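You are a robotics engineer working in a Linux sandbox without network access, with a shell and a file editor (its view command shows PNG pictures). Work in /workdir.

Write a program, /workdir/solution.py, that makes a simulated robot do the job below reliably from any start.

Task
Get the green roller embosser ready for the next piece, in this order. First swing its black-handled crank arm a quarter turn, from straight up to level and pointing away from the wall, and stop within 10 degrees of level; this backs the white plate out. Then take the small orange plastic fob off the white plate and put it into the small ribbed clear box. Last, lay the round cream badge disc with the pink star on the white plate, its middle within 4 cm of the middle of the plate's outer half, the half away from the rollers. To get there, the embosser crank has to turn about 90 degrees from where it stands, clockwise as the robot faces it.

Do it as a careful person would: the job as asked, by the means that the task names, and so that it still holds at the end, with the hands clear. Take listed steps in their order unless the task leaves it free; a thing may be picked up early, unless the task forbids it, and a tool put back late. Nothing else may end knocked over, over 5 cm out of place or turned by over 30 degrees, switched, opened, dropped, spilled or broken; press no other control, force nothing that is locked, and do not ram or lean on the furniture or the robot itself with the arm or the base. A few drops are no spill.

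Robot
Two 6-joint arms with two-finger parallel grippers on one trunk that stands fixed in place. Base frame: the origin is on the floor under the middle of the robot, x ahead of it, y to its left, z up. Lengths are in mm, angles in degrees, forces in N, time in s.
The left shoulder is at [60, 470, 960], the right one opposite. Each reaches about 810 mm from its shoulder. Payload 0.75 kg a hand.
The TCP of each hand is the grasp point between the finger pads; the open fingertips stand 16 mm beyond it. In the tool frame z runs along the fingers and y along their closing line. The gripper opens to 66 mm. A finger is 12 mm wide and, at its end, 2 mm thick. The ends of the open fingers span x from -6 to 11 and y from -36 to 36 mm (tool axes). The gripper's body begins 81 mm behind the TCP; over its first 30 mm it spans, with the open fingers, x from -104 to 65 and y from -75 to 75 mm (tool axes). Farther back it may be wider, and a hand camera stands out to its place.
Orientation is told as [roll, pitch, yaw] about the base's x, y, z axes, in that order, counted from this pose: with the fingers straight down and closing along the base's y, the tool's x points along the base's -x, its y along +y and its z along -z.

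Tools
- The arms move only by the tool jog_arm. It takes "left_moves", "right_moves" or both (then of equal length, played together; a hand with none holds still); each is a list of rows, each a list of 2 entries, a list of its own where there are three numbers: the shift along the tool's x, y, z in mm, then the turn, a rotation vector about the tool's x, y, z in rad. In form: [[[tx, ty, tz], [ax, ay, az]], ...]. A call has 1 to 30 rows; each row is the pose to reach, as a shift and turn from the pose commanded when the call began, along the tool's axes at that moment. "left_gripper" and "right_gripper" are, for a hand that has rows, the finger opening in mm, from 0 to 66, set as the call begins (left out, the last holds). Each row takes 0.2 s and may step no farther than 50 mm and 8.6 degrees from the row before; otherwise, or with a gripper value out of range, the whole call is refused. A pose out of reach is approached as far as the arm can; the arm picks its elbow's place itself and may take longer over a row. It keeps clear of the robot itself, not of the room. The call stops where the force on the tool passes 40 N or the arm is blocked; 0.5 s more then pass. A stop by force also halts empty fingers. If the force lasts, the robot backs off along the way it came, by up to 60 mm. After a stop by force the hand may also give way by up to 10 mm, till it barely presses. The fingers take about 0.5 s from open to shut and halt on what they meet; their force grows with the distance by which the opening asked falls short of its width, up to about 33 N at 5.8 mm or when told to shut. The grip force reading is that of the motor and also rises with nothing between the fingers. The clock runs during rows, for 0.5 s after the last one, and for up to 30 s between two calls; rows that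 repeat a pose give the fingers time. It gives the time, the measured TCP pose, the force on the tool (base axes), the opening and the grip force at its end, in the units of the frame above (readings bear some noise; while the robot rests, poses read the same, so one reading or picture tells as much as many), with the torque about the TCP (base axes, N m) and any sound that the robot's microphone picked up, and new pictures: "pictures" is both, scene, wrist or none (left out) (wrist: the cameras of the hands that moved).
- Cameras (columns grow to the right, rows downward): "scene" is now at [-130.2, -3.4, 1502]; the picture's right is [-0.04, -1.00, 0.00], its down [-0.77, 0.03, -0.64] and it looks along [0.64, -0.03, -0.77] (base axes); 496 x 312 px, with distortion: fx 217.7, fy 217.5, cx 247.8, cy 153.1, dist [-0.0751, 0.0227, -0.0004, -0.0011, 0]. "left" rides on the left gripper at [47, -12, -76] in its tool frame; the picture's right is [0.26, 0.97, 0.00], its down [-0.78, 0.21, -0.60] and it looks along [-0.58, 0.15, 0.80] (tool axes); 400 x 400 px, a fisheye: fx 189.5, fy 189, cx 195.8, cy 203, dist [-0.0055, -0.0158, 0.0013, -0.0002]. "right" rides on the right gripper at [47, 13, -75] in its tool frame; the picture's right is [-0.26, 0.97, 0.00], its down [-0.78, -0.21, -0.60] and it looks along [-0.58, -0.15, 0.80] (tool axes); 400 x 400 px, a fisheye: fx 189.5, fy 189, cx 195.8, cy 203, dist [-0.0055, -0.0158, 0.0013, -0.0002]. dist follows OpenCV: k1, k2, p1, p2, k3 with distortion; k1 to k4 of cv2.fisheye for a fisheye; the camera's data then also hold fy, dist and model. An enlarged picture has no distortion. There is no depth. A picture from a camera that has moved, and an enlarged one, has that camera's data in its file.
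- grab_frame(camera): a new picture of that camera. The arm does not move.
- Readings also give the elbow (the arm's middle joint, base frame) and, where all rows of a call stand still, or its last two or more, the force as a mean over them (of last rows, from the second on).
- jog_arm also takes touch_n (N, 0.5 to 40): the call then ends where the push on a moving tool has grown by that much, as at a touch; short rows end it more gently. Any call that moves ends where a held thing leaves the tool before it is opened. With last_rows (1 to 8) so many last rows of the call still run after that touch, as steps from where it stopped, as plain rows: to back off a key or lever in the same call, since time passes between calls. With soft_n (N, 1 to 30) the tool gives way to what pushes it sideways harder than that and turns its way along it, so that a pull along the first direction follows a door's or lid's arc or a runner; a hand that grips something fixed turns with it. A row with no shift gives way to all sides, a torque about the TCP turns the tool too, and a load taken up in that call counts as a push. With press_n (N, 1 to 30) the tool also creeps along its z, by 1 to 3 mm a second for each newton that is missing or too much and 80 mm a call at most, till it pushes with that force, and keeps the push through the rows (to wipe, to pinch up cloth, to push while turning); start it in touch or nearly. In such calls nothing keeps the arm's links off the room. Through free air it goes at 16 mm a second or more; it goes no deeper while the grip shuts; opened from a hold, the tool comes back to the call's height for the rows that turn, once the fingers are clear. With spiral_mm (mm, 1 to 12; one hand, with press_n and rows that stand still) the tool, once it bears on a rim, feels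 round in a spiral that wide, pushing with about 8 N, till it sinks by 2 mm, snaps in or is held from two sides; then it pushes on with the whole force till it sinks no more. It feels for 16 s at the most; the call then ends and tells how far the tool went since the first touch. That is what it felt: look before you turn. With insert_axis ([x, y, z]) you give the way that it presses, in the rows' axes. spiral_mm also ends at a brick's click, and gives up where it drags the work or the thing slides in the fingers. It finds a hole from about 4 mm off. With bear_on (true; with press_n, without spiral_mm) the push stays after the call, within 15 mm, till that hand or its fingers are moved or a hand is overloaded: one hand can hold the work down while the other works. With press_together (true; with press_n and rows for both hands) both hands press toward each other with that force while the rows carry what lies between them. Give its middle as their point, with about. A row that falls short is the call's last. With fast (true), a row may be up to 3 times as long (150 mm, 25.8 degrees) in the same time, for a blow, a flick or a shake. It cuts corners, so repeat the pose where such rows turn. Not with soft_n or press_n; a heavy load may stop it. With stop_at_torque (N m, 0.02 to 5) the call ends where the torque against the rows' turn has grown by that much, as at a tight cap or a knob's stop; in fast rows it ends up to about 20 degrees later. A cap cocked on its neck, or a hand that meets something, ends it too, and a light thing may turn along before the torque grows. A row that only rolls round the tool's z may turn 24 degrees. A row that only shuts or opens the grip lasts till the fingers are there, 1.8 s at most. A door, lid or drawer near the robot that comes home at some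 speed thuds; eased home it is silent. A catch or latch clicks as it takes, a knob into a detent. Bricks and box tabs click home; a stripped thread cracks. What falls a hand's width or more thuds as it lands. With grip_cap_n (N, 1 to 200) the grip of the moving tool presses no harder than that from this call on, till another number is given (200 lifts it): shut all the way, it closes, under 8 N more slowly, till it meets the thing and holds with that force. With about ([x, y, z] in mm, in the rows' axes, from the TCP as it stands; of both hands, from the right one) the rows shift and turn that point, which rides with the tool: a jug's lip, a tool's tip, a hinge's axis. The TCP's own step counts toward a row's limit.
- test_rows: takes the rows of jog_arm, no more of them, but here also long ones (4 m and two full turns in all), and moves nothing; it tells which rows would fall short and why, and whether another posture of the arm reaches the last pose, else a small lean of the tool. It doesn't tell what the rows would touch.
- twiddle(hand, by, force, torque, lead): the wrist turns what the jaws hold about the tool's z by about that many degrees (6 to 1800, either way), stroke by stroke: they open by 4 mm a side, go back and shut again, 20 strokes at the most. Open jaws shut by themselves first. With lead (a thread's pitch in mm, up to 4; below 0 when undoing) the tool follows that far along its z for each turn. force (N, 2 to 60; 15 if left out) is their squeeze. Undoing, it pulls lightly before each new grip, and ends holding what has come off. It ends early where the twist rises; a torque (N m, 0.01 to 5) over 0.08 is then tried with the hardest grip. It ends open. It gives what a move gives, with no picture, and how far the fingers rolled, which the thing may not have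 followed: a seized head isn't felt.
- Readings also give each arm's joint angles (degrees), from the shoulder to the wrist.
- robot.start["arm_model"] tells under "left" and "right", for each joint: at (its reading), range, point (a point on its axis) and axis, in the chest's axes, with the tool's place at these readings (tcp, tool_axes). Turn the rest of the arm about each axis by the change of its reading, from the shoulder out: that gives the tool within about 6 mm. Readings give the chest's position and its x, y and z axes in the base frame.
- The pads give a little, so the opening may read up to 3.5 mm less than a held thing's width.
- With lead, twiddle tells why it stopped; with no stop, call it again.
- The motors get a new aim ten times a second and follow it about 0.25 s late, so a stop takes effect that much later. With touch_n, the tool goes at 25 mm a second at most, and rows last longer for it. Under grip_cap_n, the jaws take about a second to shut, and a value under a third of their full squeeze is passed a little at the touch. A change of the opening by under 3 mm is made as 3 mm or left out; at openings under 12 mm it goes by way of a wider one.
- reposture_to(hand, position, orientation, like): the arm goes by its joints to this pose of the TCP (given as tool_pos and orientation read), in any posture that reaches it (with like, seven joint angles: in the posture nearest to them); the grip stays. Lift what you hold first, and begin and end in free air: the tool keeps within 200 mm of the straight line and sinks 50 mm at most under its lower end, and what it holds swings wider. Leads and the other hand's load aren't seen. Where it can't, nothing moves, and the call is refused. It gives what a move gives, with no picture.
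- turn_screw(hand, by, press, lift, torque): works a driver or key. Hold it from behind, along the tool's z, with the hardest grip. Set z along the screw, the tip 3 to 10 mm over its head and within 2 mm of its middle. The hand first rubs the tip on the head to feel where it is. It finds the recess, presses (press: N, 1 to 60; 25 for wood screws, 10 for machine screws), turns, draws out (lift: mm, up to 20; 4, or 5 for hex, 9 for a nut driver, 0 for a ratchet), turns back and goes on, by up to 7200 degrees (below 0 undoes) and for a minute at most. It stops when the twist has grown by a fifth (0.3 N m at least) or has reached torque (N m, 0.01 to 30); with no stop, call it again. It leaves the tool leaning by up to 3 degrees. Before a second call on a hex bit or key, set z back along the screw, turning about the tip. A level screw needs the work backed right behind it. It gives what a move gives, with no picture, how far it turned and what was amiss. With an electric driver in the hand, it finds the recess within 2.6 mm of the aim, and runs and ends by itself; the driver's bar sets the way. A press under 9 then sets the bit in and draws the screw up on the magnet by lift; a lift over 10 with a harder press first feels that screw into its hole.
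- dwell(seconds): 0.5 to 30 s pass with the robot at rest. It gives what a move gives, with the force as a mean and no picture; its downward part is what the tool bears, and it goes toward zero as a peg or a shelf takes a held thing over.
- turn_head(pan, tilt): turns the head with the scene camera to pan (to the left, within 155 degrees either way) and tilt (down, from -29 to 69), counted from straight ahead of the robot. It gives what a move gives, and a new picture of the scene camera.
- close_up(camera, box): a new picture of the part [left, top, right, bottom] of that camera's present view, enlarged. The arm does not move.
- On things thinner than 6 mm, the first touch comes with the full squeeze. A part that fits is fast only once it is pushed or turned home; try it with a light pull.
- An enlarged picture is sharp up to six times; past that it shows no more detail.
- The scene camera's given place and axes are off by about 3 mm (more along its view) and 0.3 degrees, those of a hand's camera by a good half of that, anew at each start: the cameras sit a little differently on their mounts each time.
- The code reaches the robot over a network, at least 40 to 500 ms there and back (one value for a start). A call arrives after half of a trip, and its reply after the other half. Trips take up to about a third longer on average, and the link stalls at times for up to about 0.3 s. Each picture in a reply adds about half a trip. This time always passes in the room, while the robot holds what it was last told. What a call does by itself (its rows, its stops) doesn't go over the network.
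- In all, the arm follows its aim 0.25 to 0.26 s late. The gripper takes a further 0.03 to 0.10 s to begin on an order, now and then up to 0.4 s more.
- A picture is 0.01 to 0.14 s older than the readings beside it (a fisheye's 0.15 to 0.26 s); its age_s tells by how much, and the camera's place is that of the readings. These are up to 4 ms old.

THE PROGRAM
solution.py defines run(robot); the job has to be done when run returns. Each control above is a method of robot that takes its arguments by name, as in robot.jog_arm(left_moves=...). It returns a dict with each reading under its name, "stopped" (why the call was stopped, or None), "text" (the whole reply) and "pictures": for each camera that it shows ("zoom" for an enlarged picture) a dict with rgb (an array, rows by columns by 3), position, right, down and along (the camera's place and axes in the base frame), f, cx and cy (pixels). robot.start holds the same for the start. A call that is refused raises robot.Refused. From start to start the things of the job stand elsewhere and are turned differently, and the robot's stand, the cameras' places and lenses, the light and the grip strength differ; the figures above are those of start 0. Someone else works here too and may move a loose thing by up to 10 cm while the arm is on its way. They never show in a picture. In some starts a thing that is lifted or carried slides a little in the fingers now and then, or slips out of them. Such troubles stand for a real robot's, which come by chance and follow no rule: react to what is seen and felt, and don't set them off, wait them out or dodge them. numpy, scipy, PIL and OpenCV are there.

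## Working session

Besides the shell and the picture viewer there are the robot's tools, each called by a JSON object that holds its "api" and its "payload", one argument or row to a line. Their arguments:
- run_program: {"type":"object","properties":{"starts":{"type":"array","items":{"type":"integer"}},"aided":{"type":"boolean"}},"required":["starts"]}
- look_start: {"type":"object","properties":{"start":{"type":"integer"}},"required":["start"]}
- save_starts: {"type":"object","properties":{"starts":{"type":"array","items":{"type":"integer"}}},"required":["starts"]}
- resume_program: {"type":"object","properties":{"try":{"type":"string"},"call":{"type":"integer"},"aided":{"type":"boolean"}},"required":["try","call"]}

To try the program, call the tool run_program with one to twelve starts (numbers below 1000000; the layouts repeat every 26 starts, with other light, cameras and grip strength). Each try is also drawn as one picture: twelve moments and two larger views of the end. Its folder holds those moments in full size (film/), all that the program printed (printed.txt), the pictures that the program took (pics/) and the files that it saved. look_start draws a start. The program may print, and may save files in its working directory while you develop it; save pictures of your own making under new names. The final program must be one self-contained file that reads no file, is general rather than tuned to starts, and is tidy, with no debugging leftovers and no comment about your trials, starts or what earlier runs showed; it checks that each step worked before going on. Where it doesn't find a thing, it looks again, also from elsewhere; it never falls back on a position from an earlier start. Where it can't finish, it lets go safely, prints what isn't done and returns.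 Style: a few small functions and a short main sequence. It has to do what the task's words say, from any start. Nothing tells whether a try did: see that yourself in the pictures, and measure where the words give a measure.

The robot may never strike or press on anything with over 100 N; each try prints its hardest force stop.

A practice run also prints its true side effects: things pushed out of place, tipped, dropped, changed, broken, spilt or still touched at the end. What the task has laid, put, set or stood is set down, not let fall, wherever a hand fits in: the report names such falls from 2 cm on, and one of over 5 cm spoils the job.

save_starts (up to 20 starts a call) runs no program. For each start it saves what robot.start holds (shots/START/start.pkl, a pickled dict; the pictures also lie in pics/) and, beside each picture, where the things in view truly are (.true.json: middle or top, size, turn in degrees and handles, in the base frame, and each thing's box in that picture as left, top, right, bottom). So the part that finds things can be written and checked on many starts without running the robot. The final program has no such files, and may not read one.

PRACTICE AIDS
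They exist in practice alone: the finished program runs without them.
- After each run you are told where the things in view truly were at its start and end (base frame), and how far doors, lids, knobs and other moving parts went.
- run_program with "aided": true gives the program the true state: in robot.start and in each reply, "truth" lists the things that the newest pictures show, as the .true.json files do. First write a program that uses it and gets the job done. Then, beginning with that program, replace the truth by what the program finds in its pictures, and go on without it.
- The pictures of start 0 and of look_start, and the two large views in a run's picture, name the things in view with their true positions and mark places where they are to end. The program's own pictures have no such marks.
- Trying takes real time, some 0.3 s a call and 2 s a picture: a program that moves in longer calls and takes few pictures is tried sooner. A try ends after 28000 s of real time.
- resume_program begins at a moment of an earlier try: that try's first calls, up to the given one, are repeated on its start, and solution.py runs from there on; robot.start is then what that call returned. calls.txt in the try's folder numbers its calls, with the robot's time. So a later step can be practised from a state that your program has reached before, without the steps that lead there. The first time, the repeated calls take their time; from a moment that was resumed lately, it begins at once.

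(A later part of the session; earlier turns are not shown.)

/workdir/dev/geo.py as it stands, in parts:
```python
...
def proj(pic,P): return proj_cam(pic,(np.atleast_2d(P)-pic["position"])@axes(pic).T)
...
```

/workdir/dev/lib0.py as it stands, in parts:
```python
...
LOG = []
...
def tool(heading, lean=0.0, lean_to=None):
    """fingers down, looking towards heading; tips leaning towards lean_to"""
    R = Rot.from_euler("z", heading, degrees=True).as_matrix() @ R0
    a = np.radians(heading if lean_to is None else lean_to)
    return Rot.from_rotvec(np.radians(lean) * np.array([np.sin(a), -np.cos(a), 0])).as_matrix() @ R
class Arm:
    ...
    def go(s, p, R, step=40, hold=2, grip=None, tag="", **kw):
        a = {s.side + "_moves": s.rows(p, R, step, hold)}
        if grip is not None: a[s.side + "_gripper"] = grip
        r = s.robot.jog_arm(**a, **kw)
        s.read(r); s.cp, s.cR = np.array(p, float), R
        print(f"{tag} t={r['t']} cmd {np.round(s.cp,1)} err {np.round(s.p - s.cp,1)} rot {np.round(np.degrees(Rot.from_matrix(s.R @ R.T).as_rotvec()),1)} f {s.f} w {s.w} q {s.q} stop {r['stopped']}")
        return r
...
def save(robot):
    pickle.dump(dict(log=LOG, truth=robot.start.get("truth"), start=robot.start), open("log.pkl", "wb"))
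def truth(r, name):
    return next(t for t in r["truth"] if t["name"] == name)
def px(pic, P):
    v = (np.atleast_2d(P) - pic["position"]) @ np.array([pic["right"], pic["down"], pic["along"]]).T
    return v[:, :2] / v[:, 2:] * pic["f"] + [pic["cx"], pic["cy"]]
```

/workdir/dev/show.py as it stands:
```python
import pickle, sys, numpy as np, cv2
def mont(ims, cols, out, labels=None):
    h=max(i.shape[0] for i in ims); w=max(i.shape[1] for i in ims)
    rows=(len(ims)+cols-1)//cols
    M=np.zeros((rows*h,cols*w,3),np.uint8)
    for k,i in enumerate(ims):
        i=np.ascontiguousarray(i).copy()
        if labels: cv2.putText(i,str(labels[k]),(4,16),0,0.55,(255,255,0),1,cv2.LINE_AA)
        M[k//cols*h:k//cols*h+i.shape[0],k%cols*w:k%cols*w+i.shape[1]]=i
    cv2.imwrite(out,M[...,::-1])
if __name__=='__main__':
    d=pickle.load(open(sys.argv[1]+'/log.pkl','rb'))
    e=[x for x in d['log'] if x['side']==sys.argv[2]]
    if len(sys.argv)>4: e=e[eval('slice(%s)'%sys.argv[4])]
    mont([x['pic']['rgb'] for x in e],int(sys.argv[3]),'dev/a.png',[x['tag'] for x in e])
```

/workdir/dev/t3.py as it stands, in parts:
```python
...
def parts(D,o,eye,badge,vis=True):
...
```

{"api": "run_program", "payload": {
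  "starts": [2],
  "aided": true
}}

```text
start 2: the program ran to its end; ended at 16 s after 10 calls; force stops 0; side effects: none; picture: runs/007_start2/film.png
truly, at the start (base frame, mm): embosser crank middle [501.0, 350.0, 977.0], turned to 180.0 degrees (shut 0.0, open 720.0); prepaid fob middle [370.0, 245.0, 835.0], turned -90.0 degrees; ribbed clear box middle [440.0, 75.0, 825.0], turned -90.0 degrees; printed badge front middle [280.0, 80.0, 802.0], turned -90.0 degrees; embosser platen top top [370.0, 295.0, 831.0], turned 0.0 degrees; embosser platen middle [370.0, 295.0, 826.0], slid to 55.0 (shut 0.0, open 220.0)
truly, at the end (base frame, mm): embosser crank middle [501.0, 350.0, 977.0], turned to 180.0 degrees (shut 0.0, open 720.0); prepaid fob middle [370.0, 245.0, 835.0], turned -90.0 degrees; ribbed clear box middle [440.0, 75.0, 825.0], turned -90.0 degrees; printed badge front middle [280.0, 80.0, 802.0], turned -90.0 degrees; embosser platen top top [370.0, 295.0, 831.0], turned 0.0 degrees; embosser platen middle [370.0, 295.0, 826.0], slid to 55.0 (shut 0.0, open 220.0); greeting card middle [630.0, 140.0, 800.0], turned 0.0 degrees
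truly, parts that move: embosser crank turns from 0 (shut) to 720 (open) degrees: 180 at the start, 180 to 180 on the way, 180 at the end; embosser platen slides from 0 (shut) to 220 (open) mm: 55 at the start, 55 to 55 on the way, 55 at the end
left_ft_force: [-13.8, 15.9, -6.8]
left_mean force: [-13.11, 14.33, -6.11]
left_torque: [0.0, -0.19, 0.07]
left_width: 29.9
left_grip_force: 0.2
left_joint angles: [46.6, 28.4, 0.0, 58.6, 51.3, 90.3, 61.1]
left_elbow: 
 t=8.0 cmd [ 290.    0. 1090.] err [ 0.9 -0.7 -4.6] rot [ 0.7 -0.1  0.1] f [ 7.2 -5.9  4.9] w 29.9 q [46.5, 28.6, 0.0, 58.5, 51.5, 90.4, -29.0] stop None
t: 8.0
left_tool_pos: [290.9, -0.7, 1085.4]
left_orientation: [-46.8, -24.8, -66.2]
left_ft_force: [7.2, -5.9, 4.9]
left_mean force: [2.16, -2.86, 3.47]
left_torque: [0.09, 0.13, -0.15]
left_width: 29.9
left_grip_force: 0.0
left_joint angles: [46.5, 28.6, 0.0, 58.5, 51.5, 90.4, -29.0]
left_elbow: [1
 t=11.4 cmd [ 290.    0. 1090.] err [ 0.9 -0.1 -5.1] rot [ 0.7  0.  -0.1] f [-10.8  11.1  -5.8] w 29.9 q [46.5, 28.6, 0.0, 58.7, 51.6, 90.5, 60.8] stop None
 t=14.8 cmd [ 290.    0. 1090.] err [ 1.3 -0.4 -4.9] rot [ 0.6 -0.2 -0.2] f [ 5.7 -5.1  5.1] w 29.9 q [46.5, 28.7, 0.0, 58.6, 51.5, 90.4, 150.5] stop None
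t: 14.8
left_tool_pos: [291.3, -0.4, 1085.1]
left_orientation: [46.7, 25.0, 113.5]
left_ft_force: [5.7, -5.1, 5.1]
left_mean force: [4.87, -3.84, 4.3]
left_torque: [0.07, 0.23, -0.34]
left_width: 29.9
left_grip_force: 0.1
left_joint angles: [46.5, 28.7, 0.0, 58.6, 51.5, 90.4, 150.5]
left_elbow: [194
left hand would fall short: row 1 (row 1: the arm would meet the robot's body; short by 159.0 mm and 0.0 degrees; no clear posture reaches the last pose from here)
 t=16.2 cmd [ 690. -100. 1090.] err [-359.1   89.    -3.2] rot [ 5.5 52.3 85.2] f [-7.8  5.9 -0.9] w 29.9 q [45.2, 51.5, 0.0, 14.6, 51.2, 109.6, 156.3] stop None
t: 16.2
left_tool_pos: [330.9, -11.0, 1086.8]
left_orientation: [40.5, 27.3, 101.2]
left_ft_force: [-7.8, 5.9, -0.9]
left_torque: [-0.18, -0.18, 0.33]
left_width: 29.9
left_grip_force: 0.0
left_joint angles: [45.2, 51.5, 0.0, 14.6, 51.2, 109.6, 156.3]
left_elbow: [251.0, 277.0, 1100.0]
left hand out of reach, approached as far as the arm can: row 2 (row 2: the arm is stretched; short by 17.0 mm and 4.0 degrees)
right_tool_pos: [300.5, -470.8, 1158.0]
right_orientation: [-0.2, 0.4, 0.1]
right_ft_force: [-0.1, -0.9, -0.3]
right_torque: [0.05, 0.0, 0.01]
right_width: 66.0
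right_grip_force: 0.1
right_joint angles: [0.1, -19.3, 0.0, 90.8, -0.3, 108.9, -0.2]
right_elbow: [17.1, -470.0, 1263.2]
left joints allow a turn about the tool's z of: [330.0, -20.0]
chest position: [-0.1, 0.0, 960.0]
chest axes: [[1.0, 0.0, 0.0], [0.0, 1.0, 0.0], [0.0, 0.0, 1.0]]
head pan, tilt: [5.1, 41.9]
```

```bash
cd /workdir; cat > dev/t4.py <<'E'
import sys; sys.path.insert(0,'dev')
from geo import *; import pickle
from show import mont
d=pickle.load(open('runs/007_start2/log.pkl','rb')); ims=[]
for e in d['log']:
    pic=e['pic']; p,R=e['p'],e['R']
    a=R[:,1] if e['tag']=='front' else R[:,0]
    u,w=np.meshgrid(np.arange(-90,90,1/3),np.arange(-130,30,1/3))
    P=p+u[...,None]*a+w[...,None]*R[:,2]
    uv=proj(pic,P.reshape(-1,3)).reshape(*u.shape,2).astype(np.float32)
    im=cv2.remap(pic['rgb'],uv[...,0],uv[...,1],cv2.INTER_CUBIC)
    im=(255*(im/255.)**0.55).astype(np.uint8)
    for k in range(0,540,30): cv2.line(im,(k,0),(k,480),(255,0,0) if k==270 else (0,160,255),1)
    for k in range(0,480,30): cv2.line(im,(0,k),(540,k),(255,0,0) if k==390 else (0,160,255),1)
    ims.append(im)
mont(ims,3,'dev/a.png',[e['tag'] for e in d['log']])
E
python3 dev/t4.py
```

```text
(no output)
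```

View /workdir/dev/a.png

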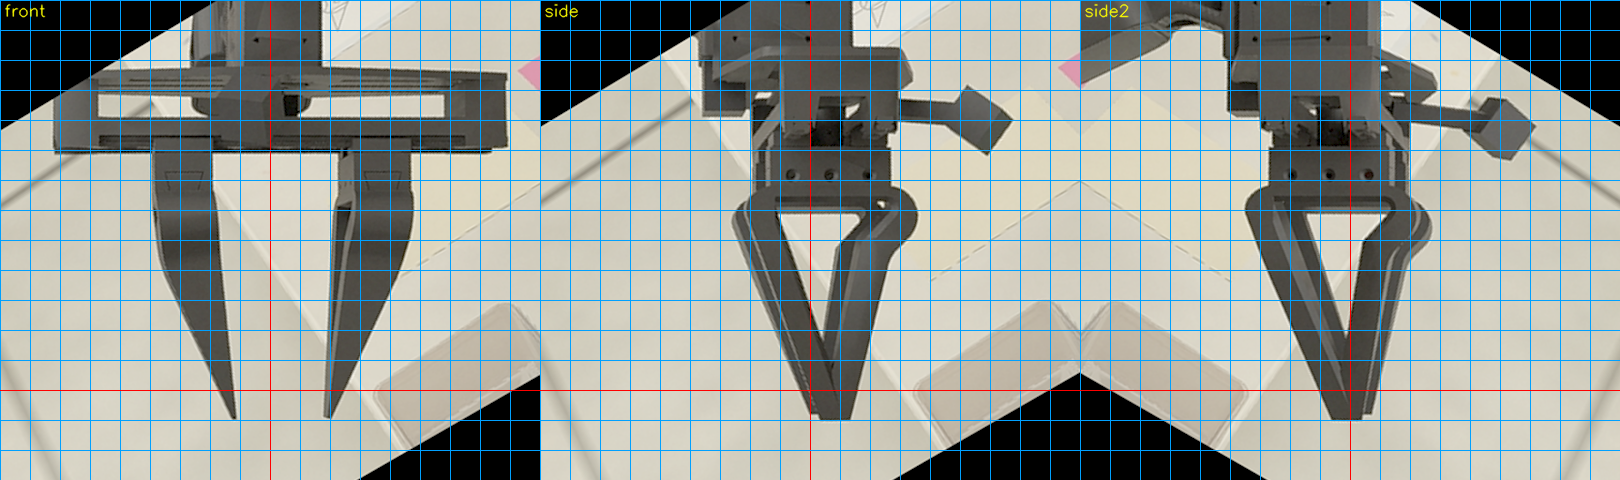

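```bash
cd /workdir; cat > dev/see.py <<'E'
"""Turns the embosser's crank level, puts the fob into the box and lays the badge on the plate.

Lengths are in mm, angles in degrees. The work is planned in the embosser's frame: origin on the
bench under the rollers, x along them towards the crank, y against the plate's way out, z up.
The head camera finds that frame; the hand cameras tell where each hand truly is in it.
"""
import cv2
import numpy as np
from scipy import ndimage
from scipy.optimize import least_squares
from scipy.spatial import ConvexHull
from scipy.spatial.transform import Rotation

X, Y, Z = np.eye(3)


class Failed(Exception):
    """A step cannot be finished."""


def turn(vector):
    """Rotation matrix of a rotation vector in degrees."""
    return Rotation.from_rotvec(vector, degrees=True).as_matrix()


def turn_between(start, end):
    """Rotation vector in degrees that takes one orientation to the other."""
    return Rotation.from_matrix(end @ start.T).as_rotvec(degrees=True)


def unit(vectors):
    return vectors / (np.linalg.norm(vectors, axis=-1, keepdims=True) + 1e-9)


# ---------------------------------------------------------------- shapes

def solid(*levels):
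    """Corners of a convex solid stacked from rounded rectangles (half x, half y, radius, z)."""
    angles = np.radians(np.arange(7.5, 360, 15))
    c, s = np.cos(angles), np.sin(angles)
    return np.vstack([np.c_[np.sign(c) * (hx - r) + r * c, np.sign(s) * (hy - r) + r * s, z + 0 * c]
                      for hx, hy, r, z in levels])


class Part:
    """A convex shape of one colour. Its pose is x, y, z and an angle about its axis."""

    def __init__(self, corners, colour, pose=(0, 0, 0, 0), axis=Z):
        self.corners, self.colour, self.axis = corners, colour, axis
        self.pose = np.array(pose, float)

    def outside(self, local, pose=None):
        pose = self.pose if pose is None else pose
        return local @ turn(pose[3] * self.axis).T + pose[:3]

    def inside(self, points, pose=None):
        pose = self.pose if pose is None else pose
        return (points - pose[:3]) @ turn(pose[3] * self.axis)

    def outline(self, eye, pose):
        """Points on the silhouette seen from eye, and points just beyond it, in the part's axes."""
        eye = self.inside(eye, pose)
        rays = self.corners - eye
        ahead = unit(np.clip(eye, self.corners.min(0), self.corners.max(0)) - eye)
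        across = np.linalg.svd(ahead[None])[2][1:]
        ring = self.corners[ConvexHull(rays @ across.T / (rays @ ahead)[:, None]).vertices]
        edges = np.roll(ring, -1, 0) - ring
        lengths = np.linalg.norm(edges, axis=1)
        ends = np.cumsum(lengths)
        along = np.arange(0, ends[-1], min(ends[-1] / 60, 8))
        k = np.searchsorted(ends, along)
        points = ring[k] + edges[k] * (1 - (ends[k] - along) / lengths[k])[:, None]
        normals = unit(np.cross(edges[k], points - eye))
        normals *= np.sign(np.sum(normals * (points - self.corners.mean(0)), 1))[:, None]
        return points, points + 0.3 * normals

    def hides(self, points, eye):
        way = eye - points + 1e-9
        near, far = (self.corners.min(0) - points) / way, (self.corners.max(0) - points) / way
        return np.maximum(np.minimum(near, far).max(1), 0) < np.minimum(np.maximum(near, far).min(1), 1)


# ---------------------------------------------------------------- pictures

def colours(rgb):
    """One image for each colour of interest; NaN where the black robot is in the way."""
    image = cv2.GaussianBlur(np.asarray(rgb, np.float32), (0, 0), 0.7)
    r, g, b = image.transpose(2, 0, 1)
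    total = r + g + b + 30
    light = np.percentile(total, 80)
    blocked = ndimage.binary_dilation(image.max(2) < 0.1 * light, iterations=2)
    green = 300 * (g - r) / total
    found = {"green": green, "white": -green, "orange": 300 * np.minimum(r - g, g - b) / total,
             "pink": 300 * (r + b - 2 * g) / total, "cream": 300 * (r + g - 1.2 * b) / light,
             "dim": -150 * np.log(total)}
    found = {name: np.where(blocked, np.nan, value) for name, value in found.items()}
    return {**found, "black": -100 * np.minimum(total / light, 0.6)}


class View:
    """A picture whose camera is placed in the embosser's frame."""

    def __init__(self, picture, frame):
        self.lens, self.colours = picture, colours(picture["rgb"])
        self.eye = frame.inside(np.asarray(picture["position"]))
        self.axes = np.array([picture["right"], picture["down"], picture["along"]]) @ turn(frame.pose[3] * Z)

    def pixels(self, points):
        x, y, z = np.moveaxis((points - self.eye) @ self.axes.T, -1, 0)
        model, k = self.lens.get("model"), self.lens.get("dist")
        if model == "fisheye":
            angle = np.arctan2(np.hypot(x, y), z)
            scale = angle * (1 + k[0] * angle**2 + k[1] * angle**4) / (np.hypot(x, y) + 1e-9)
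            scale = np.where(angle < 1.2, scale, 1e3)
        else:
            scale = 1 / np.maximum(z, 1e-3)
            if model == "radial":
                square = (x * x + y * y) * scale**2
                scale = scale * (1 + k[0] * square + k[1] * square**2)
        f = self.lens["f"]
        return np.stack([x * scale * f + self.lens["cx"], y * scale * self.lens.get("fy", f) + self.lens["cy"]], -1)

    def value(self, colour, pixels):
        return ndimage.map_coordinates(self.colours[colour], [pixels[..., 1], pixels[..., 0]], order=1, cval=np.nan)

    def at(self, colour, points):
        return self.value(colour, self.pixels(points))

    def edges(self, colour, points, beyond, span):
        """Where the colour falls most steeply across an outline: (found, pixels, normals)."""
        start = self.pixels(points)
        normals = unit(self.pixels(beyond) - start)
        steps = np.arange(-span - 1.5, span + 1.6, 0.5)
        values = self.value(colour, start[:, None] + normals[:, None] * steps[:, None])
        fall = np.nan_to_num(values[:, :-4] - values[:, 4:])
        k = fall[:, 1:-1].argmax(1) + 1
        before, peak, after = (fall[np.arange(len(k)), k + d] for d in (-1, 0, 1))
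        found = (peak > 6) & (np.minimum(before, after) > 0) & (peak >= np.maximum(before, after))
        offset = steps[k + 2] + 0.25 * (before - after) / np.minimum(before - 2 * peak + after, -1e-6)
        return found, start + normals * offset[:, None], normals


def fit(view, parts, blocker, pivot, camera_doubt, spans):
    """Moves the camera (about pivot) and the parts till their outlines lie on the picture's edges.

    parts maps each part to the doubt in its pose. Returns the camera's shift and turn, and for
    each part the share of its outline that was matched.
    """
    doubt = np.concatenate([camera_doubt, *parts.values()]).astype(float)
    guess = np.concatenate([np.zeros(6), *(part.pose for part in parts)])
    free, eye, axes = doubt > 0, view.eye, view.axes

    def apply(step):
        state = guess.copy()
        state[free] += step * doubt[free]
        view.eye, view.axes = pivot + turn(state[3:6]) @ (eye - pivot) + state[:3], axes @ turn(state[3:6]).T
        for part, pose in zip(parts, state[6:].reshape(-1, 4)):
            part.pose = pose
        return state[:3], turn(state[3:6])

    def misses():
        return [np.sum((view.pixels(part.outside(local)) - seen) * normals, 1) for part, local, seen, normals, _ in matches]

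    def cost(step, scale):
        apply(step)
        miss = np.concatenate(misses()) / scale
        return np.r_[miss / np.sqrt(1 + miss**2), step]

    step = np.zeros(free.sum())
    for span in spans:
        matches = []
        for part in parts:
            local, beyond = part.outline(view.eye, part.pose)
            found, seen, normals = view.edges(part.colour, part.outside(local), part.outside(beyond), span)
            if part is not blocker:
                found &= ~blocker.hides(part.outside(local), view.eye)
            matches.append((part, local[found], seen[found], normals[found], len(local)))
        step = least_squares(cost, step, args=(span / 2,), diff_step=None, max_nfev=12).x
        correction = apply(step)
    return correction, {m[0]: np.sum(np.abs(miss) < 1.5) / m[4] for m, miss in zip(matches, misses())}
E
cat > dev/e4.py <<'E'
def rx(a): return Rot.from_euler("x", a, degrees=True).as_matrix()
def run(robot):
    L = Arm(robot, "left"); Rr = Arm(robot, "right")
    piv = np.array(truth(robot.start, "embosser crank")["pivot"]); o = np.array([piv[0] - 90, piv[1], 800])
    L.go([280, 360, 1160], tool(0))
    d = o + [0, -90, 30] - robot.start["pictures"]["scene"]["position"]
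    r = robot.turn_head(pan=float(np.degrees(np.arctan2(d[1], d[0]))), tilt=float(np.degrees(np.arctan2(-d[2], np.hypot(d[0], d[1]))))); sc = r["pictures"]["scene"]
    LOG.append(dict(tag="scene", side="scene", pic=sc, truth=r["truth"]))
    u = px(sc, o + np.array([[x, y, z] for x in (-170, 250) for y in (-400, 220) for z in (0, 100)]))
    r = robot.close_up(camera="scene", box=[int(v) for v in np.r_[u.min(0), u.max(0)]]); print(r["text"], list(r))
    LOG.append(dict(tag="zoom", side="zoom_scene", pic=r["pictures"]["zoom"], truth=r["truth"]))
    def snap(A, tag, p, R, **kw):
        r = A.go(o + p, R, tag=tag, pictures="scene", **kw); A.snap(tag); LOG[-1]["truth"] = r["truth"]
        print("      ", [(t["name"][:9], t["centre"]) for t in r["truth"] if t["name"][:3] in ("pre", "rib", "pri")])
    snap(L, "over", np.array([-40, -110, 300]), tool(-20))
    R = rx(-35) @ tool(0, 25)
    snap(L, "crank", [150, 0, 200] - 130 * R[:, 2], R)
    snap(L, "crank2", [150, 0, 200] - 65 * R[:, 2], R)
    snap(L, "over2", np.array([0, -130, 280]), tool(-90))
    snap(L, "fob", np.array([0, -135, 110]), tool(-90))
    lean = {200: 32, 250: 31 if piv[0] > 500 else 18, 300: 18 if piv[0] > 500 else 5, 350: 5}[int(piv[1])]
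    snap(L, "box", np.array([50, -245, 140]), tool(-90, lean))
    snap(L, "box2", np.array([70, -275, 90]), tool(-90, lean))
    snap(L, "badge", np.array([-85, -260, 130]), tool(-60))
    snap(L, "badge2", np.array([-90, -270, 70]), tool(-60))
    snap(L, "badge3", np.array([-90, -270, 35]), tool(-60))
    L.go(o + [-90, -200, 280], tool(-60)); L.go([280, 360, 1160], tool(0))
    if piv[1] < 260 and piv[0] < 500:
        snap(Rr, "rover", np.array([-30, -260, 260]), tool(60, 10))
        snap(Rr, "rfob", np.array([0, -140, 110]), tool(90, 18 if piv[1] < 210 else 32))
        snap(Rr, "rbox", np.array([70, -275, 100]), tool(90, 5))
    save(robot)
E
cat dev/lib0.py dev/e4.py > solution.py
```

```text
(no output)
```

{"api": "run_program", "payload": {
  "starts": [0,1,3,5,6,7,8,9,10,13],
  "aided": true
}}

```text
start 0: the program ran to its end; ended at 37 s after 31 calls; force stops 0; side effects: none; picture: runs/008_start0/film.png
truly, at the start (base frame, mm): embosser crank middle [501.0, 250.0, 977.0], turned to 180.0 degrees (shut 0.0, open 720.0); prepaid fob middle [370.0, 145.0, 835.0], turned -90.0 degrees; ribbed clear box middle [440.0, -25.0, 825.0], turned -90.0 degrees; printed badge front middle [280.0, -20.0, 802.0], turned -90.0 degrees; embosser platen top top [370.0, 195.0, 831.0], turned 0.0 degrees; embosser roller middle [370.0, 250.0, 853.0], turned to 143.2 degrees (shut 0.0, open 360.0); embosser platen middle [370.0, 195.0, 826.0], slid to 55.0 (shut 0.0, open 220.0)
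truly, at the end (base frame, mm): embosser crank middle [501.0, 250.0, 977.0], turned to 180.0 degrees (shut 0.0, open 720.0); prepaid fob middle [370.0, 145.0, 835.0], turned -90.0 degrees; ribbed clear box middle [468.0, -13.0, 825.0], turned -90.0 degrees; printed badge front middle [280.0, -20.0, 802.0], turned -90.0 degrees; embosser platen top top [370.0, 195.0, 831.0], turned 0.0 degrees; greeting card middle [630.0, 40.0, 800.0], turned 0.0 degrees; embosser platen middle [370.0, 195.0, 826.0], slid to 55.0 (shut 0.0, open 220.0); embosser roller middle [370.0, 250.0, 853.0], turned to 143.2 degrees (shut 0.0, open 360.0); greeting card middle [630.0, 180.0, 800.0], turned 0.0 degrees; glitter shaker middle [510.0, 584.0, 1278.0], turned 8.0 degrees; glitter shaker middle [598.0, 584.0, 1278.0], turned 3.0 degrees; bird drawing pouch middle [850.0, 50.0, 800.0], turned 0.0 degrees; glitter shaker middle [641.0, 584.0, 1278.0], turned 13.0 degrees; taped case of key rings middle [570.0, 655.0, 1310.0], turned 0.0 degrees
truly, parts that move: embosser crank turns from 0 (shut) to 720 (open) degrees: 180 at the start, 180 to 180 on the way, 180 at the end; embosser roller turns from 0 (shut) to 360 (open) degrees: 143.2 at the start, 143.2 to 143.2 on the way, 143.2 at the end; embosser platen slides from 0 (shut) to 220 (open) mm: 55 at the start, 55 to 55 on the way, 55 at the end
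ot [ 0.5 -0.2 -0.1] f [-18.7  21.6  -5.2] w 65.9 q [48.3, 40.6, 0.0, 53.0, 11.9, 73.4, -44.0] stop None
       [('prepaid f', [370.0, 145.0, 835.0]), ('ribbed cl', [440.0, -25.0, 825.0]), ('printed b', [280.0, -20.0, 802.0])]
box2 t=18.8 cmd [440. -25. 890.] err [1.7 2.2 0.8] rot [ 0.4 -0.1 -0.1] f [-15.6  19.1  -1.8] w 65.9 q [48.6, 53.6, 0.0, 38.2, 11.9, 75.2, -43.3] stop None
       [('prepaid f', [370.0, 145.0, 835.0]), ('ribbed cl', [440.0, -25.0, 825.0]), ('printed b', [280.0, -20.0, 802.0])]
badge t=20.9 cmd [285. -10. 930.] err [  0.3   1.4 -19.8] rot [ 1.8  0.6 -0.3] f [  6.8 -14.7  -3.1] w 65.9 q [64.9, 40.1, 0.0, 57.8, -0.2, 84.1, 4.5] stop None
       [('prepaid f', [370.0, 145.0, 835.0]), ('ribbed cl', [440.0, -25.0, 825.0]), ('printed b', [280.0, -20.0, 802.0])]
badge2 t=22.4 cmd [280. -20. 870.] err [ 0.8 -1.   4.3] rot [-0.2 -0.4 -0.3] f [ 1.9 -2.   6.8] w 65.9 q [65.9, 42.1, 0.0, 61.2, -0.2, 76.5, 5.6] stop None
       [('prepaid f', [370.0, 145.0, 835.0]), ('ribbed cl', [440.0, -25.0, 825.0]), ('printed b', [280.0, -20.0, 802.0])]
badge3 t=23.8 cmd [280. -20. 835.] err [-0.3  0.2  4.5] rot [-0.2 -0.4 -0.3] f [ 2.  -2.9  6.7] w 65.9 q [65.9, 44.0, 0.0, 64.6, -0.3, 71.1, 5.7] stop None
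       [('prepaid f', [370.0, 145.0, 835.0]), ('ribbed cl', [440.0, -25.0, 825.0]), ('printed b', [280.0, -20.0, 802.0])]
 t=26.3 cmd [ 280.   50. 1080.] err [ -1.3  -3.1 -20.4] rot [ 2.2  0.8 -0.2] f [-0.5 -0.1 -8.1] w 65.9 q [62.8, 27.3, 0.0, 51.2, -0.3, 103.9, 2.5] stop None
 t=29.1 cmd [ 280.  360. 1160.] err [ 4.1 -3.1 -4.8] rot [ 0.1  0.3 -0.1] f [10.4 -6.2  7.9] w 65.9 q [26.7, -17.6, 0.0, 89.9, 0.1, 108.0, 26.6] stop None
rover t=32.5 cmd [ 340.  -10. 1060.] err [ 0.7 -2.5 -4.9] rot [-0.9 -0.  -0.4] f [-14.5 -26.  -14.6] w 65.9 q [58.6, 33.1, 0.0, 42.7, -0.4, 95.0, -1.1] stop None
       [('prepaid f', [370.0, 145.0, 835.0]), ('ribbed cl', [440.0, -25.0, 825.0]), ('printed b', [280.0, -20.0, 802.0])]
rfob t=34.6 cmd [370. 110. 910.] err [ 1.4 -2.5 -8.4] rot [-1.4  0.2  0. ] f [-17.1 -26.4  -1.8] w 65.9 q [56.8, 50.9, 0.0, 44.8, 19.0, 59.6, -39.3] stop None
       [('prepaid f', [370.0, 145.0, 835.0]), ('ribbed cl', [440.0, -25.0, 825.0]), ('printed b', [280.0, -20.0, 802.0])]
rbox t=36.5 cmd [440. -25. 900.] err [ 0.2 -1.2 -5.3] rot [-0.6  0.  -0.1] f [-20.9 -21.8  -3.3] w 65.9 q [48.4, 52.0, 0.0, 38.8, 2.9, 85.9, -41.7] stop None
       [('prepaid f', [370.0, 145.0, 835.0]), ('ribbed cl', [468.0, -13.0, 825.0]), ('printed b', [280.0, -20.0, 802.0])]

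start 1: the program ran to its end; ended at 44 s after 31 calls; force stops 0; side effects: none; picture: runs/008_start1/film.png
truly, at the start (base frame, mm): embosser crank middle [501.0, 250.0, 977.0], turned to 180.0 degrees (shut 0.0, open 720.0); prepaid fob middle [370.0, 145.0, 835.0], turned -90.0 degrees; ribbed clear box middle [440.0, -25.0, 825.0], turned -90.0 degrees; printed badge front middle [280.0, -20.0, 802.0], turned -90.0 degrees; embosser platen top top [370.0, 195.0, 831.0], turned 0.0 degrees; embosser platen middle [370.0, 195.0, 826.0], slid to 55.0 (shut 0.0, open 220.0)
truly, at the end (base frame, mm): embosser crank middle [501.0, 250.0, 977.0], turned to 180.0 degrees (shut 0.0, open 720.0); prepaid fob middle [370.0, 145.0, 835.0], turned -90.0 degrees; ribbed clear box middle [535.0, -20.0, 825.0], turned -89.0 degrees; printed badge front middle [280.0, -20.0, 802.0], turned -90.0 degrees; embosser platen top top [370.0, 195.0, 831.0], turned 0.0 degrees; greeting card middle [630.0, 40.0, 800.0], turned 0.0 degrees; embosser platen middle [370.0, 195.0, 826.0], slid to 55.0 (shut 0.0, open 220.0); embosser roller middle [370.0, 250.0, 853.0], turned to 143.2 degrees (shut 0.0, open 360.0); greeting card middle [630.0, 180.0, 800.0], turned 0.0 degrees; bird drawing pouch middle [850.0, 50.0, 800.0], turned 0.0 degrees
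truly, parts that move: embosser crank turns from 0 (shut) to 720 (open) degrees: 180 at the start, 180 to 180 on the way, 180 at the end; embosser platen slides from 0 (shut) to 220 (open) mm: 55 at the start, 55 to 55 on the way, 55 at the end; embosser roller turns from 0 (shut) to 360 (open) degrees: 143.2 at the start, 143.2 to 143.2 on the way, 143.2 at the end
] rot [ 0.4 -0.1  0.1] f [-19.6  20.9  -5.2] w 66.0 q [48.5, 40.3, 0.0, 53.3, 11.9, 73.3, -43.5] stop None
       [('prepaid f', [370.0, 145.0, 835.0]), ('ribbed cl', [440.0, -25.0, 825.0]), ('printed b', [280.0, -20.0, 802.0])]
box2 t=22.4 cmd [440. -25. 890.] err [1.2 2.7 0.1] rot [ 0.3 -0.1  0.1] f [-21.7  24.5  -3. ] w 66.0 q [48.6, 53.2, 0.0, 39.1, 11.9, 74.6, -43.2] stop None
       [('prepaid f', [370.0, 145.0, 835.0]), ('ribbed cl', [503.0, -21.0, 825.0]), ('printed b', [280.0, -20.0, 802.0])]
badge t=25.1 cmd [285. -10. 930.] err [ -0.6   0.6 -18.5] rot [ 1.8  0.6 -0.2] f [ 12.  -24.9  -0.5] w 66.0 q [65.0, 40.1, 0.0, 57.6, -0.2, 84.3, 4.8] stop None
       [('prepaid f', [370.0, 145.0, 835.0]), ('ribbed cl', [535.0, -20.0, 825.0]), ('printed b', [280.0, -20.0, 802.0])]
badge2 t=27.1 cmd [280. -20. 870.] err [ 1.7 -2.   5.3] rot [-0.2 -0.4 -0.1] f [ 2.3 -4.1  5.6] w 66.0 q [65.8, 42.3, 0.0, 60.6, -0.2, 76.7, 5.7] stop None
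       [('prepaid f', [370.0, 145.0, 835.0]), ('ribbed cl', [535.0, -20.0, 825.0]), ('printed b', [280.0, -20.0, 802.0])]
badge3 t=28.9 cmd [280. -20. 835.] err [ 1.2 -1.9  5. ] rot [-0.2 -0.4 -0.2] f [ 1.2 -5.4  5. ] w 66.0 q [65.8, 44.5, 0.0, 63.4, -0.2, 71.7, 5.7] stop None
       [('prepaid f', [370.0, 145.0, 835.0]), ('ribbed cl', [535.0, -20.0, 825.0]), ('printed b', [280.0, -20.0, 802.0])]
 t=32.0 cmd [ 280.   50. 1080.] err [  1.7  -5.7 -19.1] rot [ 2.   0.8 -0. ] f [-1.2  0.  -8.8] w 66.0 q [62.5, 28.3, 0.0, 49.3, -0.2, 104.6, 2.5] stop None
 t=34.9 cmd [ 280.  360. 1160.] err [ 3.8 -1.8 -2. ] rot [ 0.   0.3 -0.3] f [11.  -7.   8.8] w 66.0 q [26.4, -17.6, 0.0, 89.4, 0.2, 108.5, 26.2] stop None
rover t=38.5 cmd [ 340.  -10. 1060.] err [ 0.5 -1.5 -2.3] rot [-0.9 -0.2 -0.3] f [-14.  -25.8 -13.9] w 66.0 q [58.7, 33.5, 0.0, 41.4, -0.4, 95.8, -1.1] stop None
       [('prepaid f', [370.0, 145.0, 835.0]), ('ribbed cl', [535.0, -20.0, 825.0]), ('printed b', [280.0, -20.0, 802.0])]
rfob t=41.1 cmd [370. 110. 910.] err [-1.  -4.2 -9. ] rot [-1.3 -0.1  0. ] f [-5.2 -8.2  2.9] w 66.0 q [56.9, 49.8, 0.0, 46.9, 19.0, 58.3, -39.7] stop None
       [('prepaid f', [370.0, 145.0, 835.0]), ('ribbed cl', [535.0, -20.0, 825.0]), ('printed b', [280.0, -20.0, 802.0])]
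rbox t=43.5 cmd [440. -25. 900.] err [ 0.2 -2.4 -4.4] rot [-0.7  0.1  0. ] f [-22.3 -24.6  -4.1] w 66.0 q [48.4, 51.7, 0.0, 39.1, 2.9, 86.1, -41.8] stop None
       [('prepaid f', [370.0, 145.0, 835.0]), ('ribbed cl', [535.0, -20.0, 825.0]), ('printed b', [280.0, -20.0, 802.0])]

start 3: the program ran to its end; ended at 49 s after 31 calls; force stops 0; side effects: none; picture: runs/008_start3/film.png
truly, at the start (base frame, mm): embosser crank middle [501.0, 200.0, 977.0], turned to 180.0 degrees (shut 0.0, open 720.0); prepaid fob middle [370.0, 95.0, 835.0], turned -90.0 degrees; ribbed clear box middle [440.0, -75.0, 825.0], turned -90.0 degrees; printed badge front middle [280.0, -70.0, 802.0], turned -90.0 degrees; embosser platen top top [370.0, 145.0, 831.0], turned 0.0 degrees; glitter shaker middle [510.0, 534.0, 1278.0], turned 8.0 degrees; glitter shaker middle [553.0, 534.0, 1278.0], turned 0.0 degrees; taped case of key rings middle [570.0, 605.0, 1310.0], turned 0.0 degrees; embosser roller middle [370.0, 200.0, 853.0], turned to 143.2 degrees (shut 0.0, open 360.0)
truly, at the end (base frame, mm): embosser crank middle [501.0, 200.0, 977.0], turned to 180.0 degrees (shut 0.0, open 720.0); prepaid fob middle [370.0, 95.0, 835.0], turned -90.0 degrees; ribbed clear box middle [440.0, -75.0, 825.0], turned -90.0 degrees; printed badge front middle [335.0, -52.0, 802.0], turned -90.0 degrees; embosser platen top top [370.0, 145.0, 831.0], turned 0.0 degrees; greeting card middle [630.0, -10.0, 800.0], turned 0.0 degrees; embosser platen middle [370.0, 145.0, 826.0], slid to 55.0 (shut 0.0, open 220.0); embosser roller middle [370.0, 200.0, 853.0], turned to 143.2 degrees (shut 0.0, open 360.0); greeting card middle [630.0, 130.0, 800.0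], turned 0.0 degrees; glitter shaker middle [510.0, 534.0, 1278.0], turned 8.0 degrees; glitter shaker middle [553.0, 534.0, 1278.0], turned 0.0 degrees; glitter shaker middle [598.0, 534.0, 1278.0], turned 3.0 degrees; taped case of key rings middle [570.0, 605.0, 1310.0], turned 0.0 degrees; glitter shaker middle [641.0, 534.0, 1278.0], turned 13.0 degrees; bird drawing pouch middle [850.0, 0.0, 800.0], turned 0.0 degrees
truly, parts that move: embosser crank turns from 0 (shut) to 720 (open) degrees: 180 at the start, 180 to 180 on the way, 180 at the end; embosser roller turns from 0 (shut) to 360 (open) degrees: 143.2 at the start, 143.2 to 143.2 on the way, 143.2 at the end; embosser platen slides from 0 (shut) to 220 (open) mm: 55 at the start, 55 to 55 on the way, 55 at the end
.7  3.1 -5.2] rot [ 1.3 -0.1 -0. ] f [-9.5  9.3  0.3] w 66.0 q [48.8, 42.5, 0.0, 54.0, 22.5, 61.3, -48.3] stop None
       [('prepaid f', [370.0, 95.0, 835.0]), ('ribbed cl', [440.0, -75.0, 825.0]), ('printed b', [280.0, -70.0, 802.0])]
box2 t=25.0 cmd [440. -75. 890.] err [ 2.4  4.5 -5.8] rot [ 0.9 -0.3  0.3] f [-24.   26.7  -1.9] w 66.0 q [48.9, 55.7, 0.0, 39.1, 22.1, 62.5, -47.3] stop None
       [('prepaid f', [370.0, 95.0, 835.0]), ('ribbed cl', [440.0, -75.0, 825.0]), ('printed b', [280.0, -70.0, 802.0])]
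badge t=28.2 cmd [285. -60. 930.] err [ 2.4  1.3 -5.2] rot [ 1.  -0.3  0.1] f [-0.7  1.1  2.7] w 66.0 q [66.9, 55.9, 0.0, 25.3, -0.6, 99.5, 6.9] stop None
       [('prepaid f', [370.0, 95.0, 835.0]), ('ribbed cl', [440.0, -75.0, 825.0]), ('printed b', [280.0, -70.0, 802.0])]
badge2 t=30.5 cmd [280. -70. 870.] err [ 4.1  1.9 -1.1] rot [ 0.4 -0.6  0.1] f [ 3.6 -7.4  5.7] w 66.0 q [67.6, 56.9, 0.0, 34.2, -0.6, 89.2, 7.7] stop None
       [('prepaid f', [370.0, 95.0, 835.0]), ('ribbed cl', [440.0, -75.0, 825.0]), ('printed b', [280.0, -70.0, 802.0])]
badge3 t=32.6 cmd [280. -70. 835.] err [4.3 1.3 0.5] rot [ 0.4 -0.6  0.1] f [ 4.4 -7.7  7.4] w 66.0 q [67.6, 58.0, 0.0, 38.4, -0.6, 83.8, 7.7] stop None
       [('prepaid f', [370.0, 95.0, 835.0]), ('ribbed cl', [440.0, -75.0, 825.0]), ('printed b', [335.0, -52.0, 802.0])]
 t=35.5 cmd [ 280.    0. 1080.] err [ -0.9  -4.  -16.8] rot [ 0.7 -0.4  0.1] f [-8.1 13.4 -4.8] w 66.0 q [65.4, 46.3, 0.0, 16.2, -0.7, 118.0, 5.2] stop None
 t=39.0 cmd [ 280.  360. 1160.] err [  2.   -2.9 -13.9] rot [ 0.5  0.1 -0. ] f [ 8.  -5.6  5.8] w 66.0 q [27.2, -18.4, 0.0, 92.5, -0.3, 106.3, 27.1] stop None
rover t=42.4 cmd [ 340.  -60. 1060.] err [ 1.4 -2.4 -2.9] rot [-0.9 -0.2 -0.1] f [-11.4 -17.2  -8.4] w 66.0 q [55.3, 21.5, 0.0, 61.4, 0.2, 87.9, -4.6] stop None
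       [('prepaid f', [370.0, 95.0, 835.0]), ('ribbed cl', [440.0, -75.0, 825.0]), ('printed b', [335.0, -52.0, 802.0])]
rfob t=45.3 cmd [370.  60. 910.] err [ 1.3 -4.9 -6.2] rot [-1.2 -0.1 -0.3] f [-15.1 -23.9  -2.2] w 66.0 q [56.4, 47.8, 0.0, 46.5, 9.5, 71.8, -35.2] stop None
       [('prepaid f', [370.0, 95.0, 835.0]), ('ribbed cl', [440.0, -75.0, 825.0]), ('printed b', [335.0, -52.0, 802.0])]
rbox t=48.0 cmd [440. -75. 900.] err [ -0.1  -1.3 -21.8] rot [-1.5  1.4  0. ] f [18.3 19.9 -1.9] w 66.0 q [44.8, 43.0, 0.0, 58.8, 3.5, 76.8, -46.0] stop None
       [('prepaid f', [370.0, 95.0, 835.0]), ('ribbed cl', [440.0, -75.0, 825.0]), ('printed b', [335.0, -52.0, 802.0])]

start 5: the program ran to its end; ended at 31 s after 25 calls; force stops 0; side effects: none; picture: runs/008_start5/film.png
truly, at the start (base frame, mm): embosser crank middle [501.0, 350.0, 977.0], turned to 180.0 degrees (shut 0.0, open 720.0); prepaid fob middle [370.0, 245.0, 835.0], turned -90.0 degrees; ribbed clear box middle [440.0, 75.0, 825.0], turned -90.0 degrees; printed badge front middle [280.0, 80.0, 802.0], turned -90.0 degrees; embosser platen top top [370.0, 295.0, 831.0], turned 0.0 degrees; embosser platen middle [370.0, 295.0, 826.0], slid to 55.0 (shut 0.0, open 220.0)
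truly, at the end (base frame, mm): embosser crank middle [501.0, 350.0, 977.0], turned to 180.0 degrees (shut 0.0, open 720.0); prepaid fob middle [370.0, 245.0, 835.0], turned -90.0 degrees; ribbed clear box middle [440.0, 75.0, 825.0], turned -90.0 degrees; printed badge front middle [280.0, 80.0, 802.0], turned -90.0 degrees; embosser platen top top [370.0, 295.0, 831.0], turned 0.0 degrees; embosser platen middle [370.0, 295.0, 826.0], slid to 55.0 (shut 0.0, open 220.0); glitter shaker middle [510.0, 684.0, 1278.0], turned 8.0 degrees; glitter shaker middle [553.0, 684.0, 1278.0], turned 0.0 degrees
truly, parts that move: embosser crank turns from 0 (shut) to 720 (open) degrees: 180 at the start, 180 to 180 on the way, 180 at the end; embosser platen slides from 0 (shut) to 220 (open) mm: 55 at the start, 55 to 55 on the way, 55 at the end; embosser roller turns from 0 (shut) to 360 (open) degrees: 143.2 at the start, 143.2 to 143.2 on the way, 143.2 at the end
3] err [-1.4  1.8  2.7] rot [-0.2 -0.4  0. ] f [2.5 1.5 6.9] w 66.0 q [-3.3, -1.3, 0.0, 103.4, 40.5, 57.1, -11.7] stop None
       [('prepaid f', [370.0, 245.0, 835.0]), ('ribbed cl', [440.0, 75.0, 825.0]), ('printed b', [280.0, 80.0, 802.0])]
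over2 t=13.4 cmd [ 370.  220. 1080.] err [-0.5  1.  -1.2] rot [0.1 0.1 0.2] f [-12.1  11.8 -11.9] w 66.0 q [38.8, 7.7, 0.0, 76.7, 0.0, 95.7, -51.0] stop None
       [('prepaid f', [370.0, 245.0, 835.0]), ('ribbed cl', [440.0, 75.0, 825.0]), ('printed b', [280.0, 80.0, 802.0])]
fob t=15.8 cmd [370. 215. 910.] err [ 1.2 -0.6  3.9] rot [-0.2 -0.3 -0.2] f [ 3.1 -1.9  6.4] w 66.0 q [39.4, 13.6, 0.0, 100.8, 0.0, 65.3, -50.8] stop None
       [('prepaid f', [370.0, 245.0, 835.0]), ('ribbed cl', [440.0, 75.0, 825.0]), ('printed b', [280.0, 80.0, 802.0])]
box t=18.0 cmd [420. 105. 940.] err [ 1.4  2.5 -0.8] rot [ 0.5 -0.  -0. ] f [-15.2  16.1  -4.2] w 66.0 q [43.9, 30.8, 0.0, 68.6, 3.3, 77.5, -46.8] stop None
       [('prepaid f', [370.0, 245.0, 835.0]), ('ribbed cl', [440.0, 75.0, 825.0]), ('printed b', [280.0, 80.0, 802.0])]
box2 t=19.8 cmd [440.  75. 890.] err [-0.1  2.8 -1.5] rot [ 0.8  0.3 -0.1] f [-15.5  18.4  -1.4] w 66.0 q [44.7, 41.1, 0.0, 60.2, 3.3, 76.0, -46.1] stop None
       [('prepaid f', [370.0, 245.0, 835.0]), ('ribbed cl', [440.0, 75.0, 825.0]), ('printed b', [280.0, 80.0, 802.0])]
badge t=22.2 cmd [285.  90. 930.] err [  2.2   0.2 -12.6] rot [ 1.3  0.3 -0.2] f [ 10.3 -15.7  -2. ] w 66.0 q [59.3, 21.3, 0.0, 88.3, -0.4, 71.7, -0.8] stop None
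       [('prepaid f', [370.0, 245.0, 835.0]), ('ribbed cl', [440.0, 75.0, 825.0]), ('printed b', [280.0, 80.0, 802.0])]
badge2 t=23.9 cmd [280.  80. 870.] err [ 2.7 -0.2  3.6] rot [-0.1 -0.5 -0.2] f [ 2.8 -2.9  7.2] w 66.0 q [60.4, 24.8, 0.0, 91.8, -0.4, 63.1, 0.4] stop None
       [('prepaid f', [370.0, 245.0, 835.0]), ('ribbed cl', [440.0, 75.0, 825.0]), ('printed b', [280.0, 80.0, 802.0])]
badge3 t=25.5 cmd [280.  80. 835.] err [ 2.2 -0.8  3.2] rot [-0.1 -0.5 -0.2] f [ 3.  -3.8  6.5] w 66.0 q [60.6, 28.1, 0.0, 93.8, -0.5, 57.8, 0.6] stop None
       [('prepaid f', [370.0, 245.0, 835.0]), ('ribbed cl', [440.0, 75.0, 825.0]), ('printed b', [280.0, 80.0, 802.0])]
 t=28.3 cmd [ 280.  150. 1080.] err [  0.   -0.8 -12.6] rot [ 1.7  0.5 -0.1] f [ -2.8   1.3 -10.2] w 66.0 q [55.8, 7.0, 0.0, 79.8, -0.5, 94.9, -4.4] stop None
 t=30.9 cmd [ 280.  360. 1160.] err [ 3.9 -1.5 -2.6] rot [ 0.2  0.4 -0.2] f [ 7.  -4.9  3.4] w 66.0 q [26.4, -17.6, 0.0, 89.5, 0.1, 108.5, 26.2] stop None

start 6: the program ran to its end; ended at 38 s after 31 calls; force stops 0; side effects: none; picture: runs/008_start6/film.png
truly, at the start (base frame, mm): embosser crank middle [501.0, 200.0, 977.0], turned to 180.0 degrees (shut 0.0, open 720.0); prepaid fob middle [370.0, 95.0, 835.0], turned -90.0 degrees; ribbed clear box middle [440.0, -75.0, 825.0], turned -90.0 degrees; printed badge front middle [280.0, -70.0, 802.0], turned -90.0 degrees; embosser platen top top [370.0, 145.0, 831.0], turned 0.0 degrees; glitter shaker middle [510.0, 534.0, 1278.0], turned 8.0 degrees; glitter shaker middle [553.0, 534.0, 1278.0], turned 0.0 degrees; glitter shaker middle [598.0, 534.0, 1278.0], turned 3.0 degrees; taped case of key rings middle [570.0, 605.0, 1310.0], turned 0.0 degrees; glitter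 shaker middle [641.0, 534.0, 1278.0], turned 13.0 degrees; embosser roller middle [370.0, 200.0, 853.0], turned to 143.2 degrees (shut 0.0, open 360.0); glitter shaker middle [699.0, 532.0, 1278.0], turned 12.0 degrees
truly, at the end (base frame, mm): embosser crank middle [501.0, 200.0, 977.0], turned to 180.0 degrees (shut 0.0, open 720.0); prepaid fob middle [370.0, 95.0, 835.0], turned -90.0 degrees; ribbed clear box middle [437.0, -75.0, 825.0], turned -90.0 degrees; printed badge front middle [280.0, -70.0, 802.0], turned -90.0 degrees; embosser platen top top [370.0, 145.0, 831.0], turned 0.0 degrees; greeting card middle [630.0, -10.0, 800.0], turned 0.0 degrees; embosser platen middle [370.0, 145.0, 826.0], slid to 55.0 (shut 0.0, open 220.0); embosser roller middle [370.0, 200.0, 853.0], turned to 143.2 degrees (shut 0.0, open 360.0); greeting card middle [630.0, 130.0, 800.0], turned 0.0 degrees; bird drawing pouch middle [850.0, 0.0, 800.0], turned 0.0 degrees
truly, parts that move: embosser crank turns from 0 (shut) to 720 (open) degrees: 180 at the start, 180 to 180 on the way, 180 at the end; embosser roller turns from 0 (shut) to 360 (open) degrees: 143.2 at the start, 143.2 to 143.2 on the way, 143.2 at the end; embosser platen slides from 0 (shut) to 220 (open) mm: 55 at the start, 55 to 55 on the way, 55 at the end
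 -7.5] rot [ 1.5  0.3 -0.2] f [-19.   20.6  -2.3] w 65.9 q [48.8, 43.1, 0.0, 53.4, 22.5, 61.8, -48.2] stop None
       [('prepaid f', [370.0, 95.0, 835.0]), ('ribbed cl', [440.0, -75.0, 825.0]), ('printed b', [280.0, -70.0, 802.0])]
box2 t=19.8 cmd [440. -75. 890.] err [ 2.6  2.6 -7. ] rot [1.1 0.1 0.1] f [-23.6  26.4  -2.6] w 65.9 q [49.0, 56.9, 0.0, 36.9, 22.0, 63.8, -46.8] stop None
       [('prepaid f', [370.0, 95.0, 835.0]), ('ribbed cl', [440.0, -75.0, 825.0]), ('printed b', [280.0, -70.0, 802.0])]
badge t=22.2 cmd [285. -60. 930.] err [ 3.4  1.4 -6.2] rot [ 1.2 -0.2 -0.1] f [-12.6  29.8  -5.3] w 65.9 q [66.9, 56.6, 0.0, 24.2, -0.7, 100.2, 6.6] stop None
       [('prepaid f', [370.0, 95.0, 835.0]), ('ribbed cl', [437.0, -75.0, 825.0]), ('printed b', [280.0, -70.0, 802.0])]
badge2 t=23.8 cmd [280. -70. 870.] err [ 4.1  0.4 -2.3] rot [ 0.5 -0.5 -0.1] f [ 3.7 -9.4  5.8] w 65.9 q [67.7, 57.7, 0.0, 32.8, -0.7, 89.9, 7.5] stop None
       [('prepaid f', [370.0, 95.0, 835.0]), ('ribbed cl', [437.0, -75.0, 825.0]), ('printed b', [280.0, -70.0, 802.0])]
badge3 t=25.2 cmd [280. -70. 835.] err [ 3.9  0.6 -3.4] rot [ 0.5 -0.5 -0.1] f [ 3.5 -8.8  6.1] w 65.9 q [67.7, 58.5, 0.0, 38.1, -0.7, 83.7, 7.6] stop None
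       [('prepaid f', [370.0, 95.0, 835.0]), ('ribbed cl', [437.0, -75.0, 825.0]), ('printed b', [280.0, -70.0, 802.0])]
 t=27.4 cmd [ 280.    0. 1080.] err [ -0.6  -3.6 -17.5] rot [ 1.  -0.3 -0.2] f [-7.7 13.9 -4.9] w 65.9 q [65.4, 46.5, 0.0, 15.9, -0.7, 118.3, 4.8] stop None
 t=30.6 cmd [ 280.  360. 1160.] err [  0.2  -3.9 -14.8] rot [ 0.6  0.1 -0.2] f [ 7.9 -6.3  5. ] w 65.9 q [27.7, -18.6, 0.0, 92.8, -0.5, 106.3, 27.4] stop None
rover t=33.9 cmd [ 340.  -60. 1060.] err [ 0.6 -2.5 -3. ] rot [-0.8 -0.1 -0.6] f [-11.4 -16.7  -8.4] w 65.9 q [55.4, 21.3, 0.0, 61.7, 0.1, 87.6, -4.1] stop None
       [('prepaid f', [370.0, 95.0, 835.0]), ('ribbed cl', [437.0, -75.0, 825.0]), ('printed b', [280.0, -70.0, 802.0])]
rfob t=36.2 cmd [370.  60. 910.] err [ 0.5 -1.6 -4.6] rot [-1.3 -0.2 -0.3] f [-12.8 -20.1  -0.9] w 65.9 q [56.7, 48.5, 0.0, 44.8, 9.3, 72.7, -34.9] stop None
       [('prepaid f', [370.0, 95.0, 835.0]), ('ribbed cl', [437.0, -75.0, 825.0]), ('printed b', [280.0, -70.0, 802.0])]
rbox t=38.2 cmd [440. -75. 900.] err [ -1.9  -1.7 -20.6] rot [-2.1  1.5  0.1] f [ 4.6  5.6 -4.8] w 65.9 q [45.0, 43.1, 0.0, 58.4, 3.1, 77.6, -45.7] stop None
       [('prepaid f', [370.0, 95.0, 835.0]), ('ribbed cl', [437.0, -75.0, 825.0]), ('printed b', [280.0, -70.0, 802.0])]

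start 7: the program ran to its end; ended at 40 s after 31 calls; force stops 0; side effects: none; picture: runs/008_start7/film.png
truly, at the start (base frame, mm): embosser crank middle [501.0, 250.0, 977.0], turned to 180.0 degrees (shut 0.0, open 720.0); prepaid fob middle [370.0, 145.0, 835.0], turned -90.0 degrees; ribbed clear box middle [440.0, -25.0, 825.0], turned -90.0 degrees; printed badge front middle [280.0, -20.0, 802.0], turned -90.0 degrees; embosser platen top top [370.0, 195.0, 831.0], turned 0.0 degrees; embosser platen middle [370.0, 195.0, 826.0], slid to 55.0 (shut 0.0, open 220.0); glitter shaker middle [510.0, 584.0, 1278.0], turned 8.0 degrees
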